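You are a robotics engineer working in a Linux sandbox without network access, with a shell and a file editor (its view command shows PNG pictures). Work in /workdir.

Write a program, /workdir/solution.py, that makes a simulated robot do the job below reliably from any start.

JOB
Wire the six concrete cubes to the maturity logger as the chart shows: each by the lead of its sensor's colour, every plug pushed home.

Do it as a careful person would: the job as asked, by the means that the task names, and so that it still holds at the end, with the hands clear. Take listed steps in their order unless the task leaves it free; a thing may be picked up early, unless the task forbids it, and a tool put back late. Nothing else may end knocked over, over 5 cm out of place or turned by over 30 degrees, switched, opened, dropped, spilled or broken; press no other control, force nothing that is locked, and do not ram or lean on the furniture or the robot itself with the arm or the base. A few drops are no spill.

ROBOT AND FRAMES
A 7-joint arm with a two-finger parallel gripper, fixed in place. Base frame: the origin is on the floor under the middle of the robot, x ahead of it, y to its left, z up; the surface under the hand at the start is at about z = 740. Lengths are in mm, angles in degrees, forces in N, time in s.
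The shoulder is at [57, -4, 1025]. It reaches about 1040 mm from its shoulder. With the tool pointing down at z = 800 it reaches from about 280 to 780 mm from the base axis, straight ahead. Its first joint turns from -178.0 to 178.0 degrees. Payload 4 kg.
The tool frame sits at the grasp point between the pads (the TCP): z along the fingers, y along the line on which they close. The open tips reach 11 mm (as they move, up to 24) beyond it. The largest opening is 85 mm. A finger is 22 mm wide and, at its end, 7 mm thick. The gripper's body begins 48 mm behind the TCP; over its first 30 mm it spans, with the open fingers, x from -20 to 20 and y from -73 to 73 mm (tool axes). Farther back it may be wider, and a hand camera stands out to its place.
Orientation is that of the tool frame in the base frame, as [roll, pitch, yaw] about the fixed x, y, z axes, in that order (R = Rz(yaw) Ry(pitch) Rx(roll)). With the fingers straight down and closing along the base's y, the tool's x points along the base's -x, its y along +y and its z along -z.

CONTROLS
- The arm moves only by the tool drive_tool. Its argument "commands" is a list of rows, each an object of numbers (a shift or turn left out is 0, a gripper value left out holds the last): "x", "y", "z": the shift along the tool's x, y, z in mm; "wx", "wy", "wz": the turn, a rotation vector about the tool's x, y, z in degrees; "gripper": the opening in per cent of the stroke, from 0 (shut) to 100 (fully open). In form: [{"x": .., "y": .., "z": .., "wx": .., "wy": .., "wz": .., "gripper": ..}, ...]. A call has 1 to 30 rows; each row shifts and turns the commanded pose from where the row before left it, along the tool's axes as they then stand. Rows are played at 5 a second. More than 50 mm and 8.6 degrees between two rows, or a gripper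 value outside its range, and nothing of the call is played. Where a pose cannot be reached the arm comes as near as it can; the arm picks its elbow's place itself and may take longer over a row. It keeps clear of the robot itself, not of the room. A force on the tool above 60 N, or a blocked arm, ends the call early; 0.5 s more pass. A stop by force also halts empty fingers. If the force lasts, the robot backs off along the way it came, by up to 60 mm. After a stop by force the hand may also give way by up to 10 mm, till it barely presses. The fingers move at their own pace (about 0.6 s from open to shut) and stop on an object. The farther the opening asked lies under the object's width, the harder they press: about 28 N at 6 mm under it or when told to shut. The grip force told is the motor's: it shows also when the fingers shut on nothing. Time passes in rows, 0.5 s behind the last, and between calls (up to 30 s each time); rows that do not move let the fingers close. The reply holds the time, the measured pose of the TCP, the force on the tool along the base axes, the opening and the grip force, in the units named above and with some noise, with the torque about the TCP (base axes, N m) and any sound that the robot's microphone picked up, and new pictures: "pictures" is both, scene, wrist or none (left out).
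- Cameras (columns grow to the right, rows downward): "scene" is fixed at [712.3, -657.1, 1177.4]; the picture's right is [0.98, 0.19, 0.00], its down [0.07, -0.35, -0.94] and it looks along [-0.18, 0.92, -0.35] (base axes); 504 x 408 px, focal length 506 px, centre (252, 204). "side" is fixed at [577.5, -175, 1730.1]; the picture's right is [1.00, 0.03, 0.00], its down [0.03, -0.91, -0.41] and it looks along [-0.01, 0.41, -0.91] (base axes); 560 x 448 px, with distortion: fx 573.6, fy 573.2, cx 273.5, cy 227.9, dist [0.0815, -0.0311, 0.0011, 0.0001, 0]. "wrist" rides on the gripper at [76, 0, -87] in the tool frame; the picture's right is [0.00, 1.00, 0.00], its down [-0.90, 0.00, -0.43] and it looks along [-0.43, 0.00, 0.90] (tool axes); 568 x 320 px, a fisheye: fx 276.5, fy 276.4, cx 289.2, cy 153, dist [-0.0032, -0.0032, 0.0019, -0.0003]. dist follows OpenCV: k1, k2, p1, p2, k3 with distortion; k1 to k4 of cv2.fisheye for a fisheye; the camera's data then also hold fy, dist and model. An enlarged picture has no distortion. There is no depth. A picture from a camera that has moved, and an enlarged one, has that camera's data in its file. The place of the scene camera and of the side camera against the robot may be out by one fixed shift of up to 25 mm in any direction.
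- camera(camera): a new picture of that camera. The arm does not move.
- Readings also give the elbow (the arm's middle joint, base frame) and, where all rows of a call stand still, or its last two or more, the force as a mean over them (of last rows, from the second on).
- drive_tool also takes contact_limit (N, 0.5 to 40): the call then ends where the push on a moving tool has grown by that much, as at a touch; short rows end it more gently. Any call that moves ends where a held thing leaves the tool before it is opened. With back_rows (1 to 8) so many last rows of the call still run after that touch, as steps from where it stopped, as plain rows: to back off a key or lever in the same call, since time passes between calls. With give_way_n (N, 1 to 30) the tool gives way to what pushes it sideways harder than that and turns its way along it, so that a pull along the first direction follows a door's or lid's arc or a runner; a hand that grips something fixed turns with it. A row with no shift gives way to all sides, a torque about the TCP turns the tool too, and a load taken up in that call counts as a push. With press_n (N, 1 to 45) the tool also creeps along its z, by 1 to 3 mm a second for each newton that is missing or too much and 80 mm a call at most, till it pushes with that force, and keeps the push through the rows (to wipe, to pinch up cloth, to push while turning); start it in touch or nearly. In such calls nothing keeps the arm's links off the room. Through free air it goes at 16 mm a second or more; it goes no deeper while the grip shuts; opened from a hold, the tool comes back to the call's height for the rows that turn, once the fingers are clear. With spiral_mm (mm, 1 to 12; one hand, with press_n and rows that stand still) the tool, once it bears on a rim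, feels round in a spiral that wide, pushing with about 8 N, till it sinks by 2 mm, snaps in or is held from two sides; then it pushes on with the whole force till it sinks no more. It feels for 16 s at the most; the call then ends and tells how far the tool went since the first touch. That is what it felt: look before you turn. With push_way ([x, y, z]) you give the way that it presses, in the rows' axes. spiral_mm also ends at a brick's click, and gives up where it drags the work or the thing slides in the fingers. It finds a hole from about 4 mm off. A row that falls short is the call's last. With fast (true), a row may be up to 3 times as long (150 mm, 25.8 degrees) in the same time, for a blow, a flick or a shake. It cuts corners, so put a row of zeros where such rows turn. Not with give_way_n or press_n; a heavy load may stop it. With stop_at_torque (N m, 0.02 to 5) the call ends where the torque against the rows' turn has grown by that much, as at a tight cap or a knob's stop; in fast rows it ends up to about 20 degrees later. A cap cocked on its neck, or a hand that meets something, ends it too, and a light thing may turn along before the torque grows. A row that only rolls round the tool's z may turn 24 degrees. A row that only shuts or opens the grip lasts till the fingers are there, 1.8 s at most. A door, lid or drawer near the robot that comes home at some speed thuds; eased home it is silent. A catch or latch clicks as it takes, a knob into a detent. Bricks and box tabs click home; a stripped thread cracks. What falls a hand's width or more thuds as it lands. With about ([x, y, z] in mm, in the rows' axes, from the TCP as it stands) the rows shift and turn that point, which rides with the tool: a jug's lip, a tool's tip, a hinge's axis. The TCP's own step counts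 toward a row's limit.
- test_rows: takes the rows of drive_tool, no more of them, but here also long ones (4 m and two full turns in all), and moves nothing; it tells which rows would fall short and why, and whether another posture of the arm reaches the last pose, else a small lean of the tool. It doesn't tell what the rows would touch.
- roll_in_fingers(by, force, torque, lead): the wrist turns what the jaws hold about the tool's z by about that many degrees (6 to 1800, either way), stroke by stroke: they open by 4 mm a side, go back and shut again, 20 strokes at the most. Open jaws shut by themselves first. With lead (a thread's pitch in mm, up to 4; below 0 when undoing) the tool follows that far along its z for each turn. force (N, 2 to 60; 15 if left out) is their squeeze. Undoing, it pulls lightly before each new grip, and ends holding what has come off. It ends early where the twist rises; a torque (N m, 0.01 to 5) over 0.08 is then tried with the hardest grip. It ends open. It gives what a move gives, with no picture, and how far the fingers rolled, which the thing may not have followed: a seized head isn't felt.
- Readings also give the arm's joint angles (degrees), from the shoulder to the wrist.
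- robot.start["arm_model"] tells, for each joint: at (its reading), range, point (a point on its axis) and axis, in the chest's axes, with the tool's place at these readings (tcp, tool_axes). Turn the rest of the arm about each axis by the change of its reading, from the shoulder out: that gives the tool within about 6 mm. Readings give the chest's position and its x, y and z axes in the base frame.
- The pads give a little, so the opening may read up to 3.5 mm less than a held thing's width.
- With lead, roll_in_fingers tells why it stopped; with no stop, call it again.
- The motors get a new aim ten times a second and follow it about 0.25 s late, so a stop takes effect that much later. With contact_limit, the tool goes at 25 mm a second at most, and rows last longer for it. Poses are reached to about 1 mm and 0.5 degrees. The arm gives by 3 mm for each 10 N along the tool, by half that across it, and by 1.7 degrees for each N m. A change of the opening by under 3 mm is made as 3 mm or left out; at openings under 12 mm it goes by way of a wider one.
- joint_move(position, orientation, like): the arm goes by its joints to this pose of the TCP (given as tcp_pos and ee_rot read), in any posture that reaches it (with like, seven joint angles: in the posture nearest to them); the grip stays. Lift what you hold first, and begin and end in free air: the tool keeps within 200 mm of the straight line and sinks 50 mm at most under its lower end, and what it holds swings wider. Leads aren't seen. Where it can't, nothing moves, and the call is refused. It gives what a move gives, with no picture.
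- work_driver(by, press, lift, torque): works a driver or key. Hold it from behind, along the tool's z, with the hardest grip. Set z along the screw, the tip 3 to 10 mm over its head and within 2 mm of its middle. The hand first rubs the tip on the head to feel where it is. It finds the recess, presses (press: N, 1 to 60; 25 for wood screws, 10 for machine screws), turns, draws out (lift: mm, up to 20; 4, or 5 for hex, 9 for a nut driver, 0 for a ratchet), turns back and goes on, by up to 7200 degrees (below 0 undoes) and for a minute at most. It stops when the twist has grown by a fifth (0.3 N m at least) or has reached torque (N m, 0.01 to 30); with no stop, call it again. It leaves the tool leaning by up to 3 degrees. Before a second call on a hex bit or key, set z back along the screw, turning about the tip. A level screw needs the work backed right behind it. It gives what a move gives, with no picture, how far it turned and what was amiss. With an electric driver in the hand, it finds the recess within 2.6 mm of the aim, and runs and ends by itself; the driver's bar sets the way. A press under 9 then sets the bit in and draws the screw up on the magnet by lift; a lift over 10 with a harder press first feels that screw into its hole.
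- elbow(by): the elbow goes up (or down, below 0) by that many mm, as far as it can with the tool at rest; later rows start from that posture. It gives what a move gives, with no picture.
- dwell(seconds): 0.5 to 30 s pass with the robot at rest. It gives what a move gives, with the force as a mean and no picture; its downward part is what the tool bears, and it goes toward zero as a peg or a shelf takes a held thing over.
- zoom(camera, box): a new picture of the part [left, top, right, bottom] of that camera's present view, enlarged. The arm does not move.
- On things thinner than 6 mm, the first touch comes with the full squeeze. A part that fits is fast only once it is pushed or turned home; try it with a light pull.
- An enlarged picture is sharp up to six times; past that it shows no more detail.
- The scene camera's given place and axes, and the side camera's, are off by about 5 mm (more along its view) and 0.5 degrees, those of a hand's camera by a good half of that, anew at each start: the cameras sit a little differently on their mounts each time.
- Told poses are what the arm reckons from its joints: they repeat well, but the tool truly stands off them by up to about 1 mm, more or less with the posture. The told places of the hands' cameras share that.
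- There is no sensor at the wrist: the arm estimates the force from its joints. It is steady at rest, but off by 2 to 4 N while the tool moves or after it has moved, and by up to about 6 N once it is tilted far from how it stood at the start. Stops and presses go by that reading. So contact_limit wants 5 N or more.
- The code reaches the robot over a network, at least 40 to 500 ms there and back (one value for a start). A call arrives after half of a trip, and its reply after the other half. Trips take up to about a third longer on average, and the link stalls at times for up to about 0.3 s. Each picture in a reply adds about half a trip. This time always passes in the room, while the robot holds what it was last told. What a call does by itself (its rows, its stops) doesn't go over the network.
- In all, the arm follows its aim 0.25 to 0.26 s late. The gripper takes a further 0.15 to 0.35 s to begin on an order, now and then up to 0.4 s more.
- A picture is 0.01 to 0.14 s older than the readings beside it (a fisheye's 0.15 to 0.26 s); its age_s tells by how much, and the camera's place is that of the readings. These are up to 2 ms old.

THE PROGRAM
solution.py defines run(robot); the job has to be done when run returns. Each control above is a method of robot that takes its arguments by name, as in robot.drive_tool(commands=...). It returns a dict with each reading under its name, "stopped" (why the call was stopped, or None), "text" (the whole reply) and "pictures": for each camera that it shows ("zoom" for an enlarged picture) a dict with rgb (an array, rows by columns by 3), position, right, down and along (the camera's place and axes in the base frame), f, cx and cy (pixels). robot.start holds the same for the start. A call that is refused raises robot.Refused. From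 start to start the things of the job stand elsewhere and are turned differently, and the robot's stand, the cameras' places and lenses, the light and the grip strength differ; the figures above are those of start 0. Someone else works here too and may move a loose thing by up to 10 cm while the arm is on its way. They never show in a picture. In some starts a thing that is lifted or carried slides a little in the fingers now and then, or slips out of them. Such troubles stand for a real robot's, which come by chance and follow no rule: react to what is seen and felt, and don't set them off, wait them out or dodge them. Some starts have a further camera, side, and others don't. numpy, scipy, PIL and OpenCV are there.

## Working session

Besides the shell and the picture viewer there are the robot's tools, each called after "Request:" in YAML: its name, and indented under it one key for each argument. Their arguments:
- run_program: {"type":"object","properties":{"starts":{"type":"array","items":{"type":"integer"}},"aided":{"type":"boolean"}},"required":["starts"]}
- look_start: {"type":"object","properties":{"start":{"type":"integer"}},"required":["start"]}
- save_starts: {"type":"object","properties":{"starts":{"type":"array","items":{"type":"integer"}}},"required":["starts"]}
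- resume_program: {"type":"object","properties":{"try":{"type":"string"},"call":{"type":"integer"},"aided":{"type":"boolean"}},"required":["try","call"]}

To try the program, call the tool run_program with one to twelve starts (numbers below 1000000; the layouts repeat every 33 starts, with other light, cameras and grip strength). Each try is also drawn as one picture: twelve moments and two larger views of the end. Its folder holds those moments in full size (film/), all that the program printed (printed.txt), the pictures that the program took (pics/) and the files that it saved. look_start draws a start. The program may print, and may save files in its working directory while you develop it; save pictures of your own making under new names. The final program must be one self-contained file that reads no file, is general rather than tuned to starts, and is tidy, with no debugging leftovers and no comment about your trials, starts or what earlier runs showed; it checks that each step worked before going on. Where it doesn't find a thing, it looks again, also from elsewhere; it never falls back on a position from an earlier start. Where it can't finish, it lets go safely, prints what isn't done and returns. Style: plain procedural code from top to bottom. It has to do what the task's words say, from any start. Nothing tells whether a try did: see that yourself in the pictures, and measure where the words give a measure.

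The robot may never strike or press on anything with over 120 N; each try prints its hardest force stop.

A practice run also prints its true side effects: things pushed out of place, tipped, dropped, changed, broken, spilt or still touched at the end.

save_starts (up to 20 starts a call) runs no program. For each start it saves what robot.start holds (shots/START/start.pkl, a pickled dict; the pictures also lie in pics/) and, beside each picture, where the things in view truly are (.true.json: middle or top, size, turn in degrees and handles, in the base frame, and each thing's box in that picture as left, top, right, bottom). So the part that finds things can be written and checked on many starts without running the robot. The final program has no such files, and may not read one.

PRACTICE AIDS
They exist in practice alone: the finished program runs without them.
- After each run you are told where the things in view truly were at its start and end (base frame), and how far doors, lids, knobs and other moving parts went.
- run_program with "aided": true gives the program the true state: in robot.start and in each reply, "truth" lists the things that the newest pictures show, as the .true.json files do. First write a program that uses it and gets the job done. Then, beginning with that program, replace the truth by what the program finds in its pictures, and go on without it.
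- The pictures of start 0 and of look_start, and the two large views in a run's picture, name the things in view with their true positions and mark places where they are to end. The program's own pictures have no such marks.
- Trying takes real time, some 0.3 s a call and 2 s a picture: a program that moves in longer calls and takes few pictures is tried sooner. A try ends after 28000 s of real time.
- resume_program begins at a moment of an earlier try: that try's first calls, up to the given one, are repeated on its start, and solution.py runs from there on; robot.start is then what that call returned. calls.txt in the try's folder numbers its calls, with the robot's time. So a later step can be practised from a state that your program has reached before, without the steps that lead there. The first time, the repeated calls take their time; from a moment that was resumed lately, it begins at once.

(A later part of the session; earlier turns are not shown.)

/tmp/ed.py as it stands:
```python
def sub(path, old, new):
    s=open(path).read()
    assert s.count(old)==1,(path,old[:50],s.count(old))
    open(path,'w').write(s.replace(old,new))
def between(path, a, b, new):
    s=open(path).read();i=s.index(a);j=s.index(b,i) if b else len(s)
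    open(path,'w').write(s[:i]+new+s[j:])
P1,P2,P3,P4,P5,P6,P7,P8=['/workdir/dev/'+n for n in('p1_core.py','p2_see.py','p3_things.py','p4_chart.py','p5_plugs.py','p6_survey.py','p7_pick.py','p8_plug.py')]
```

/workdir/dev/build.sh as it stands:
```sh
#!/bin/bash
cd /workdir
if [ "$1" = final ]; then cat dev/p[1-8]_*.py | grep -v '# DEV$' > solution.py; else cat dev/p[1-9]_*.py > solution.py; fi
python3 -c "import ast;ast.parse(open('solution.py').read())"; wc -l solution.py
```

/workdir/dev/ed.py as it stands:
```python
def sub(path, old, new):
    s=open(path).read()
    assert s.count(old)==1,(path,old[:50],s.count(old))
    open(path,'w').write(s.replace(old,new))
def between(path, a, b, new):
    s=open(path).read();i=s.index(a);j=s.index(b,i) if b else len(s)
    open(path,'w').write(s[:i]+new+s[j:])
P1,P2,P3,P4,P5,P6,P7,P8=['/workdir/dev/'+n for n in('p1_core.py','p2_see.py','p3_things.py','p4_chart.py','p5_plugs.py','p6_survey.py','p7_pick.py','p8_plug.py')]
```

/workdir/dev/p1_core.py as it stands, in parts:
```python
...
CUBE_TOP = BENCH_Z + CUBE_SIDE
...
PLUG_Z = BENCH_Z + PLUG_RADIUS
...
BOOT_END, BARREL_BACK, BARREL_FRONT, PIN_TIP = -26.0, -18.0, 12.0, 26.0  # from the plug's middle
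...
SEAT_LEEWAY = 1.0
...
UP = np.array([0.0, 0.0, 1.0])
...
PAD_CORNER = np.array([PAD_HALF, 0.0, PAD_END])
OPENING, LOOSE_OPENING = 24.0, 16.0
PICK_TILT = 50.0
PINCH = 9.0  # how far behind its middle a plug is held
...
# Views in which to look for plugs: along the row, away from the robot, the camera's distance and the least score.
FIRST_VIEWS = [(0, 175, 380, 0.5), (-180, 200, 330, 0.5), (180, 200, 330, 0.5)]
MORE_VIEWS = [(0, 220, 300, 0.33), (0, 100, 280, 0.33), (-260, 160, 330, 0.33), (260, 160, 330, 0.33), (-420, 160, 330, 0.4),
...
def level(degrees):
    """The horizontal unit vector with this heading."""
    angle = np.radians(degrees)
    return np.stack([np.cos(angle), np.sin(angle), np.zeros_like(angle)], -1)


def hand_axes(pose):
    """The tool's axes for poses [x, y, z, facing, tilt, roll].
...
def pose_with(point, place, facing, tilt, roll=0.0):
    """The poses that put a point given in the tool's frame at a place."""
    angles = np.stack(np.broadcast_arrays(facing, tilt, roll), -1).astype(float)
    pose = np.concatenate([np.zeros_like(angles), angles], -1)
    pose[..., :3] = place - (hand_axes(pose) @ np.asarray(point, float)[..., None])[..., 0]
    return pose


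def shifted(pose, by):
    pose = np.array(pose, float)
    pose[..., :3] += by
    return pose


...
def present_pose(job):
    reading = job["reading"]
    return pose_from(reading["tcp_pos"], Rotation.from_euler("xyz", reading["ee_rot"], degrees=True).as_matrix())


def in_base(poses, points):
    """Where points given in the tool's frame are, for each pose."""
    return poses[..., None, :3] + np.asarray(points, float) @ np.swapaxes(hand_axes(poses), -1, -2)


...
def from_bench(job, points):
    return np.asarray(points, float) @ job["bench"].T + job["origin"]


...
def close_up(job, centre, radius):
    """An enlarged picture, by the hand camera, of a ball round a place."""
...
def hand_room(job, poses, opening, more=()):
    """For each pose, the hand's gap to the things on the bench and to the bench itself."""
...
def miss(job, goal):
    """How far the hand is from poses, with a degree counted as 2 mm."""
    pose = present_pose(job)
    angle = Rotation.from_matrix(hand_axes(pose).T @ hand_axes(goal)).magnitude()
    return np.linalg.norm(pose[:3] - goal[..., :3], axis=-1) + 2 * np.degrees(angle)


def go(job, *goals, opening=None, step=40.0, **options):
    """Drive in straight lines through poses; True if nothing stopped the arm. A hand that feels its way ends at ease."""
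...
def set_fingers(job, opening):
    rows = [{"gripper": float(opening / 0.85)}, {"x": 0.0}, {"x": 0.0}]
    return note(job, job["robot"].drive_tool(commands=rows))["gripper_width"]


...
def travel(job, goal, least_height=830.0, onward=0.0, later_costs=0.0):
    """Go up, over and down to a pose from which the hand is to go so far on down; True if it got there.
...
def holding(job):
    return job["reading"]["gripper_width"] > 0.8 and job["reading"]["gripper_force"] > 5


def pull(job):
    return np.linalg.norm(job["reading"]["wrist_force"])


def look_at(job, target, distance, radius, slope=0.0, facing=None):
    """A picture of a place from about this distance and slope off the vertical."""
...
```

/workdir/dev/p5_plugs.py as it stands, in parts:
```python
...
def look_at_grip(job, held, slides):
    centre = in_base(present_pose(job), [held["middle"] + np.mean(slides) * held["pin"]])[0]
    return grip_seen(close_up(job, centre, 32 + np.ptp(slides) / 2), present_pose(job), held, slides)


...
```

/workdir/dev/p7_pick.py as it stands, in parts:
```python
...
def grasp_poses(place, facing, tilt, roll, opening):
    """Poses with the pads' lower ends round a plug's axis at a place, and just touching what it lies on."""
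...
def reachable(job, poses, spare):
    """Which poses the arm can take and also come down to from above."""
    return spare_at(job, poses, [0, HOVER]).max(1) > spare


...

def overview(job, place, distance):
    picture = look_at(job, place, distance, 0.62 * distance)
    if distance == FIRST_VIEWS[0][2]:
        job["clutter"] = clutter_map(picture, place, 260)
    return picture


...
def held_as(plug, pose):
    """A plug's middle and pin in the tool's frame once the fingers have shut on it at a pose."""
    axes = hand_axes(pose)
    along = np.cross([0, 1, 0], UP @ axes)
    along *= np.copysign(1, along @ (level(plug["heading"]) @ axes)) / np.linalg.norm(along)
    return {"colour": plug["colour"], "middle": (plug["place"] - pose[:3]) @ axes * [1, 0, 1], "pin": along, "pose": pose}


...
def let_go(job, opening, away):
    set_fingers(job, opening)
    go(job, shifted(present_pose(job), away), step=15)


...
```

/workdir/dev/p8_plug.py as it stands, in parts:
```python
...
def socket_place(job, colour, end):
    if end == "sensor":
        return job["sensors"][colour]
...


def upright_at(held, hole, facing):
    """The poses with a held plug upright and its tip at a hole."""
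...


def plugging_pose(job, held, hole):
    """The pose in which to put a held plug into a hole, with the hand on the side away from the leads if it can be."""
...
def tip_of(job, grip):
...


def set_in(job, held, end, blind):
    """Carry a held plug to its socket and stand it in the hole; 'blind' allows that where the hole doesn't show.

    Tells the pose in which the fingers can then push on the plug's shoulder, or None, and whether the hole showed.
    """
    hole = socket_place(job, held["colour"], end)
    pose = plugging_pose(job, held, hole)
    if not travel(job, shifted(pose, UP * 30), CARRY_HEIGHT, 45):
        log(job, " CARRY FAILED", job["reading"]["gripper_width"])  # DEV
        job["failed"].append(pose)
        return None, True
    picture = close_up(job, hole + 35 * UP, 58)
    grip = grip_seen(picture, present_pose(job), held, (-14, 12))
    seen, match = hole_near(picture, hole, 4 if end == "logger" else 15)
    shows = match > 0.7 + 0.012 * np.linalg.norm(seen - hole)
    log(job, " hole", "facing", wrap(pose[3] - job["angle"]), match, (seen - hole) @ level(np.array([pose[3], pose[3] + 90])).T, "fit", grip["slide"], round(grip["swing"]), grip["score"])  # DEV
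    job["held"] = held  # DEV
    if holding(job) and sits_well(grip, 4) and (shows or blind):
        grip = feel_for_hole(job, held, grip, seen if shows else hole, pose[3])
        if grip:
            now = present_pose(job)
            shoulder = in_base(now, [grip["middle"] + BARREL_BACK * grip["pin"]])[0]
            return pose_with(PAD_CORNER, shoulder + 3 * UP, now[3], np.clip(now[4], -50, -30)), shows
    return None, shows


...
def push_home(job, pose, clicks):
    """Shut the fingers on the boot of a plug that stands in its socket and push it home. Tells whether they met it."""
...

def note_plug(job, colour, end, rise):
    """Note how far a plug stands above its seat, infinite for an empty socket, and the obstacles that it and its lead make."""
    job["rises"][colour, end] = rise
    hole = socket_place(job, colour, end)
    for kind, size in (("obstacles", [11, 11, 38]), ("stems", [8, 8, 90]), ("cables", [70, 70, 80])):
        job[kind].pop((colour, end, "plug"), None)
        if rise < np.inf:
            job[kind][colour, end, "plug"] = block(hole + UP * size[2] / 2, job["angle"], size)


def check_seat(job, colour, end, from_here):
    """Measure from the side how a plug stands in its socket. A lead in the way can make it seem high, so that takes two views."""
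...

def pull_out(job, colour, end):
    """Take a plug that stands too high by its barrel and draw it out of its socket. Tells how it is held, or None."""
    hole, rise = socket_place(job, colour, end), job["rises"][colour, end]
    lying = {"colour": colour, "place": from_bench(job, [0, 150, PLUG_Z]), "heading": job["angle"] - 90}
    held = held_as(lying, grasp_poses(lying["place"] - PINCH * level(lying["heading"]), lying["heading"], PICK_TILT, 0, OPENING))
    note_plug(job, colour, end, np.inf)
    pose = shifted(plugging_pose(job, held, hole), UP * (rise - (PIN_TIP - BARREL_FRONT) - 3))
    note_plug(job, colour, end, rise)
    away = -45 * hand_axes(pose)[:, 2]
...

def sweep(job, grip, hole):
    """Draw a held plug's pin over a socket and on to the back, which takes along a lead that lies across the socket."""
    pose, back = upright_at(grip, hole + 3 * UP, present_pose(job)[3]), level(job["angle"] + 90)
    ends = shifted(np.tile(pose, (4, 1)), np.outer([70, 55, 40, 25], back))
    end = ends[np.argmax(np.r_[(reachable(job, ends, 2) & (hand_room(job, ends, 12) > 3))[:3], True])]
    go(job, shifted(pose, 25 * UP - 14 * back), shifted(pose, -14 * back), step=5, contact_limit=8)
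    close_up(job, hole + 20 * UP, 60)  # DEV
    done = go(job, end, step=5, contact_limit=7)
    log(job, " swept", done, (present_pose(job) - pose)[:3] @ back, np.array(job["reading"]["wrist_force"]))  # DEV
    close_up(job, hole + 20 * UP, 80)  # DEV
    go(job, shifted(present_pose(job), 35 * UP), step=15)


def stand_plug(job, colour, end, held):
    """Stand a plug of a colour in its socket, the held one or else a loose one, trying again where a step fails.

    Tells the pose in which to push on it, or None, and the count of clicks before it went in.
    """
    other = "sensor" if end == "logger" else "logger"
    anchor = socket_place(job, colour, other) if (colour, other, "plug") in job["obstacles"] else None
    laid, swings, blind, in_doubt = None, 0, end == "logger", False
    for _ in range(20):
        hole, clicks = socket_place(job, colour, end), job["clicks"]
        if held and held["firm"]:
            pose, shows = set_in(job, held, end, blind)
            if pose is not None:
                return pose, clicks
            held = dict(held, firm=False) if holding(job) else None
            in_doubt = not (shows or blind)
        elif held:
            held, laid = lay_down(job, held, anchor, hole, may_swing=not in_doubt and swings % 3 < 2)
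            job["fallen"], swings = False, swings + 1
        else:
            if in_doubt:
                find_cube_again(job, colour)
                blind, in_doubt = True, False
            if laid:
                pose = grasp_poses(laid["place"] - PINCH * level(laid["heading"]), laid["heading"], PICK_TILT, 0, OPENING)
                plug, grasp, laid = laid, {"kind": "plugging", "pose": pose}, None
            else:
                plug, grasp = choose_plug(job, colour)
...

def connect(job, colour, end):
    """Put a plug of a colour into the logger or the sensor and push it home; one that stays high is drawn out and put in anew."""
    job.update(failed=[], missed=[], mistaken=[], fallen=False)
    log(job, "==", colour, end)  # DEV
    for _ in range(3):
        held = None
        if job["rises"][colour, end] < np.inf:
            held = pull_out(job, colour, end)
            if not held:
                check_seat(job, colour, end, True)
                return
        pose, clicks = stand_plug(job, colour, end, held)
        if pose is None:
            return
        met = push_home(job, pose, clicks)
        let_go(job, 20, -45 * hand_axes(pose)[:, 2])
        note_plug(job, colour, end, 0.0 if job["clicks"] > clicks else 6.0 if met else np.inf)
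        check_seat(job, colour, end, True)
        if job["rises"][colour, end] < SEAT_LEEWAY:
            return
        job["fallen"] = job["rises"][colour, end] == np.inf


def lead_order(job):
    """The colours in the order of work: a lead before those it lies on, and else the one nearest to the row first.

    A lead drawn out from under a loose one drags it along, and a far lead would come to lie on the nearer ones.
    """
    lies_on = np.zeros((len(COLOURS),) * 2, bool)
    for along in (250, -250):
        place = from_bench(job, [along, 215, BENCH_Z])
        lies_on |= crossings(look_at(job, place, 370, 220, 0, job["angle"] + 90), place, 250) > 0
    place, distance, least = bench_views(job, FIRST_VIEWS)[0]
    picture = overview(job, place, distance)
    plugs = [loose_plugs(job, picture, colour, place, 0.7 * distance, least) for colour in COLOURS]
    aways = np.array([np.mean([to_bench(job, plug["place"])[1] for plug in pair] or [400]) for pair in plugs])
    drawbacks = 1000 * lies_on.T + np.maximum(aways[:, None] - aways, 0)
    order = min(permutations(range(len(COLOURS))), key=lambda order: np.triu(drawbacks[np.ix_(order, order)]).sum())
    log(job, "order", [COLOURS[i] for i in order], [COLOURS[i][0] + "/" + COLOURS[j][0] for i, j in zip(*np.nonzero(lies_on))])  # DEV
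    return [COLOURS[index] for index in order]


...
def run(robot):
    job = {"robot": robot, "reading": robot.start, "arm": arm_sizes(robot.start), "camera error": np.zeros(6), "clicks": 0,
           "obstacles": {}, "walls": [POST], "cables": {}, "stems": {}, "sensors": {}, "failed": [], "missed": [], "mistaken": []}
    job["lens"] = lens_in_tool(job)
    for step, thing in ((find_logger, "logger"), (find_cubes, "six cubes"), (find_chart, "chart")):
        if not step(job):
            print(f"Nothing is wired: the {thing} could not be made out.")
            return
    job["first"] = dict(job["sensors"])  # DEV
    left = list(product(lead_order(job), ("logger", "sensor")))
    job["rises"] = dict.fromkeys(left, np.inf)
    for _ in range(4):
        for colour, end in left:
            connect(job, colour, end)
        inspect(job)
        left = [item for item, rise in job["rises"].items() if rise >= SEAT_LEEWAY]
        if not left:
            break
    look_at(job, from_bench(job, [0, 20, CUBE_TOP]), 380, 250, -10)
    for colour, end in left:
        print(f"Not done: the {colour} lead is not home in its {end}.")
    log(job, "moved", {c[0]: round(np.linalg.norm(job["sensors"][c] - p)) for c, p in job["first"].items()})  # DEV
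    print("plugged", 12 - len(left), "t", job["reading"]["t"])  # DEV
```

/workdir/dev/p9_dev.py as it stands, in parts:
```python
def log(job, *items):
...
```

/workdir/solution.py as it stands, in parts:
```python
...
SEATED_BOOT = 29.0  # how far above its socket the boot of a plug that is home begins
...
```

```bash
cd /workdir; cat > dev/e32.py <<'EOF'
from ed import *
sub(P8,'''            now = present_pose(job)
            shoulder = in_base(now, [grip["middle"] + BARREL_BACK * grip["pin"]])[0]
            return pose_with(PAD_CORNER, shoulder + 3 * UP, now[3], np.clip(now[4], -50, -30)), shows
''','''            return pushing_pose(job, in_base(present_pose(job), [grip["middle"] + BARREL_BACK * grip["pin"]])[0]), shows
''')
sub(P8,'''def set_in(''','''def pushing_pose(job, shoulder):
    """The pose, near the present one, in which the fingers shut on a standing plug's boot just above its shoulder."""
    facing, tilt = present_pose(job)[3:5]
    return pose_with(PAD_CORNER, shoulder + 3 * UP, facing, np.clip(tilt, -50, -30))


def set_in(''')
between(P8,"def pull_out(","def stand_plug(",'''def sweep(job, grip, hole):
    """Draw a held plug's pin over a socket and on to the back, which takes along a lead that lies across the socket."""
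    pose, back = upright_at(grip, hole + 3 * UP, present_pose(job)[3]), level(job["angle"] + 90)
    ends = shifted(np.tile(pose, (4, 1)), np.outer([70, 55, 40, 25], back))
    end = ends[np.argmax(np.r_[(reachable(job, ends, 2) & (hand_room(job, ends, 12) > 3))[:3], True])]
    go(job, shifted(pose, 25 * UP), shifted(pose, 25 * UP - 14 * back), shifted(pose, -14 * back), step=5, contact_limit=8)
    close_up(job, hole + 20 * UP, 60)  # DEV
    go(job, end, step=5, contact_limit=7)
    log(job, " swept", job["reading"]["stopped"], (present_pose(job) - pose)[:3] @ back, np.array(job["reading"]["wrist_force"]))  # DEV
    close_up(job, hole + 20 * UP, 80)  # DEV
    go(job, shifted(present_pose(job), 35 * UP), step=15)


def pull_out(job, colour, end):
    """Take a plug that stands too high by its barrel, draw it out and clear the socket. Tells how it is held, or None."""
    hole, rise = socket_place(job, colour, end), job["rises"][colour, end]
    lying = {"colour": colour, "place": from_bench(job, [0, 150, PLUG_Z]), "heading": job["angle"] - 90}
    held = held_as(lying, grasp_poses(lying["place"] - PINCH * level(lying["heading"]), lying["heading"], PICK_TILT, 0, OPENING))
    note_plug(job, colour, end, np.inf)
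    pose = shifted(plugging_pose(job, held, hole), UP * (rise + BARREL_FRONT - PIN_TIP - 2))
    note_plug(job, colour, end, rise)
    set_fingers(job, OPENING)
    if not travel(job, shifted(pose, backward(pose)), onward=35):
        job["failed"].append(pose)
        return None
    for _ in range(3):
        go(job, pose, step=6, contact_limit=10)
        width = set_fingers(job, 0)
        log(job, " pull", width, miss(job, pose))  # DEV
        close_up(job, hole + 20 * UP, 40)  # DEV
        if not 9 < width < 18:
            break
        go(job, shifted(pose, UP * 21), step=1.5)
        grip = look_at_grip(job, held, (-10, 20))
        log(job, " pulled", grip["slide"], grip["swing"], grip["score"], tip_of(job, grip) - hole, np.array(job["reading"]["wrist_force"]), job["reading"]["gripper_width"])  # DEV
        if holding(job) and pull(job) < 8 and (grip["score"] < 0.5 or tip_of(job, grip)[2] > hole[2] - 4):
            note_plug(job, colour, end, np.inf)
            sweep(job, grip, hole)
            return dict(held, middle=held["middle"] + grip["slide"] * held["pin"], firm=False, alone=True)
        set_fingers(job, 20)
    job["failed"].append(pose)
    let_go(job, 20, backward(pose))
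    return None


''')
sub(P8,'''def note_plug(''','''def backward(pose):
    """The shift that draws open fingers back from a standing plug."""
    return -45 * hand_axes(pose)[:, 2]


def note_plug(''')
between(P8,"def connect(","def lead_order(",'''def connect(job, colour, end):
    """Put a plug of a colour into the logger or the sensor and push it home.

    A plug that stays high, as it does with a lead caught under it, is drawn out and put in anew.
    """
    job.update(failed=[], missed=[], mistaken=[], fallen=False)
    log(job, "==", colour, end)  # DEV
    for _ in range(4):
        held = pull_out(job, colour, end) if job["rises"][colour, end] < np.inf else None
        if job["rises"][colour, end] < np.inf:
            check_seat(job, colour, end, True)
        else:
            pose, clicks = stand_plug(job, colour, end, held)
            if pose is None:
                return
            met = push_home(job, pose, clicks)
            let_go(job, 20, backward(pose))
            note_plug(job, colour, end, 0.0 if job["clicks"] > clicks else 6.0 if met else np.inf)
            check_seat(job, colour, end, True)
        if job["rises"][colour, end] < SEAT_LEEWAY:
            return
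        job["fallen"] = True


''')
sub(P8,'''    look_at(job, from_bench(job, [0, 20, CUBE_TOP]), 380, 250, -10)
''','''    let_go(job, 85, 120 * UP)
''')
sub(P7,'''def overview(job, place, distance):
    picture = look_at(job, place, distance, 0.62 * distance)
    if distance == FIRST_VIEWS[0][2]:
''','''def overview(job, place, distance):
    """A picture of the bench round a place; a wide one also renews the map of where leads lie."""
    picture = look_at(job, place, distance, 0.62 * distance)
    if distance >= WIDE_VIEW:
''')
sub(P1,'''FIRST_VIEWS = [(0, 175, 380, 0.5),''','''WIDE_VIEW = 380
FIRST_VIEWS = [(0, 175, WIDE_VIEW, 0.5),''')
EOF
cd dev; python3 e32.py; cd ..; bash dev/build.sh; sed -n '/^def push_home/,/^def backward/p' dev/p8_plug.py
```

```text
1790 solution.py
def push_home(job, pose, clicks):
    """Shut the fingers on the boot of a plug that stands in its socket and push it home. Tells whether they met it."""
    met, misses = False, 0
    for _ in range(4):
        set_fingers(job, 19)
        for _ in range(3):
            if miss(job, pose) > 2:
                go(job, pose, step=10)
        width = set_fingers(job, 0)
        log(job, " boot", width, (present_pose(job) - pose)[:3])  # DEV
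        if width > 9:
            pose = shifted(pose, UP * 3)
        elif width > 2:
            met = True
            bear_down(job, clicks)
        else:
            met, misses, pose = False, misses + 1, shifted(pose, UP * -2.5)
        log(job, " push", width, "click", job["clicks"] - clicks)  # DEV
        close_up(job, in_base(pose, [PAD_CORNER])[0] - 13 * UP, 40)  # DEV
        if met and job["clicks"] > clicks or misses == 2:
            break
    return met


def backward(pose):
```

```bash
cd /workdir; python3 - <<'EOF'
import glob,collections
C=collections.Counter()
for d in sorted(glob.glob('runs/02[0-3]_start*')):
    seq=[]
    try: L=open(d+'/log.txt').read().splitlines()
    except: continue
    for l in L+['0 0 ==']:
        w=l.split()
        if w[2]=='push': seq.append(('w' if float(w[3])>9 else 'b' if float(w[3])>2 else 'n')+w[5])
        elif w[2] in('==','hole') and seq: C[' '.join(seq)]+=1;seq=[]
print(C)
EOF
cat > dev/e33.py <<'EOF'
from ed import *
sub(P8,'''    job["failed"].append(pose)
    let_go(job, 20, backward(pose))
    return None
''','''    job["failed"].append(pose)
    push_home(job, pushing_pose(job, hole + UP * (SEATED_BOOT + rise)), job["clicks"])
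    let_go(job, 20, backward(pose))
    return None
''')
sub(P8,'''    """Take a plug that stands too high by its barrel, draw it out and clear the socket. Tells how it is held, or None."""
''','''    """Take a plug that stands too high by its barrel, draw it out and clear the socket. Tells how it is held.

    One that won't come out is pushed once more instead.
    """
''')
sub(P8,'''        if job["rises"][colour, end] < np.inf:
            check_seat(job, colour, end, True)
        else:
            pose, clicks''','''        if job["rises"][colour, end] == np.inf:
            pose, clicks''')
sub(P8,'''            check_seat(job, colour, end, True)
        if job["rises"][colour, end] < SEAT''','''        check_seat(job, colour, end, True)
        if job["rises"][colour, end] < SEAT''')
EOF
cd dev; python3 e33.py; cd ..; bash dev/build.sh; sed -n '/^def connect/,/^def lead_order/p' dev/p8_plug.py; python3 -m pyflakes solution.py 2>&1 | head; cat dev/sm.py
```

```text
Counter({'b1': 283, 'n0 n0': 6, 'b0 b1': 4, 'w0 w0 w0 w0': 1, 'w0 b0 n0 n0': 1, 'b0 n0 n0': 1})
1792 solution.py
def connect(job, colour, end):
    """Put a plug of a colour into the logger or the sensor and push it home.

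    A plug that stays high, as it does with a lead caught under it, is drawn out and put in anew.
    """
    job.update(failed=[], missed=[], mistaken=[], fallen=False)
    log(job, "==", colour, end)  # DEV
    for _ in range(4):
        held = pull_out(job, colour, end) if job["rises"][colour, end] < np.inf else None
        if job["rises"][colour, end] == np.inf:
            pose, clicks = stand_plug(job, colour, end, held)
            if pose is None:
                return
            met = push_home(job, pose, clicks)
            let_go(job, 20, backward(pose))
            note_plug(job, colour, end, 0.0 if job["clicks"] > clicks else 6.0 if met else np.inf)
        check_seat(job, colour, end, True)
        if job["rises"][colour, end] < SEAT_LEEWAY:
            return
        job["fallen"] = True


def lead_order(job):
python3.13: No module named pyflakes
import sys,glob,re
# sm.py RUN [starts]: one line for each connect
for run in sorted(glob.glob('/workdir/runs/%s_start*'%sys.argv[1].zfill(3))):
    s=run.split('start')[1]
    if len(sys.argv)>2 and s not in sys.argv[2:]: continue
    out='START '+s
    for ln,l in enumerate(open(run+'/log.txt'),1):
        l=l.replace(', ',',').replace('.0,',',').replace('.0]',']');w=l.split()
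        k=w[2]
        if k=='==': out+='\n L%d %s %s%s:'%(ln,w[1],w[3][0],w[4][0].upper())
        elif k in('red','green','blue','white','yellow','purple'): out+=' c'+('^' if ',746]' not in w[3] else '')+('0' if w[-1]=='None' else '')
        elif k=='near': out+=(' n0' if w[3]=='[]' else '')
        elif k=='grasp': out+=' g0' if w[3]=='None' else ' ~' if w[3].split(',')[2]=='True' else ''
        elif k=='take':
            ok=0.8<float(w[7])<9 if w[3]=='drawing' else 9<float(w[7])<13.5
            out+=' %s'%{'p':'T','f':'f','d':'d'}[w[3][0]]+('' if ok else '(w%s)'%w[7][:-1])+('(t%s)'%w[5][:-1] if float(w[5])>2.2 else '')
        elif k=='grip': out+='' if -5.5<float(w[3])<3.1 and abs(int(w[4]))<7 and float(w[5])>0.6 else '(%s,%s,%s)'%(w[3][:-1],w[4],w[5])
        elif k=='laid': out+=('s' if w[-1]=='True' else 'l') if w[3]=='True' else 'L!'
        elif k=='hole': out+=' H'+('' if float(w[5])>0.8 else '(m%s)'%w[5])+('' if -7<float(w[8])<6 and abs(int(w[9]))<9 and float(w[10])>0.6 else '(%s,%s,%s)'%(w[8][:-1],w[9],w[10]))
        elif k=='poke': out+='p' if float(w[5])<5.8 else 'P'
        elif k=='boot': out+=' b' if 2<float(w[3])<9 else ' B%s'%w[3][:-1]
        elif k=='bear': out+='.' if 'stopped' not in l else '!'
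        elif k=='push': out+='*' if w[5]!='0' else '0'
        elif k=='moved':
            big=re.findall(r"'(\w)': (\d\d+)",l);out+=' <moved %s>'%' '.join(a+b for a,b in big) if big else ''
        elif k in('way','spot','logger','cubes','chart','order'): pass
        else: out+=' <'+' '.join(w[2:])[:60]+'>'
    print(out+'  [t %s]'%w[0])
```

```bash
cd /workdir; python3 - <<'EOF'
import sys; sys.path.insert(0,'dev')
from ed import *
sub(P8,'''    met, misses = False, 0
    for _ in range(4):''','''    met, misses = False, 0
    for _ in range(3):''')
sub('dev/sm.py','''        elif k=='moved':''','''        elif k=='seat':
            r=w[9];out+=('' if w[5]=='None' else ' '+w[3][0]+w[4][0].upper())+('?' if r=='None' else '=E' if r=='inf' else '=%.1f'%float(r))
        elif k=='moved':''')
EOF
bash dev/build.sh; mkdir -p old/v27; cp dev/p[0-9]_*.py old/v27/; cp solution.py old/v27.py
```

```text
1792 solution.py
```

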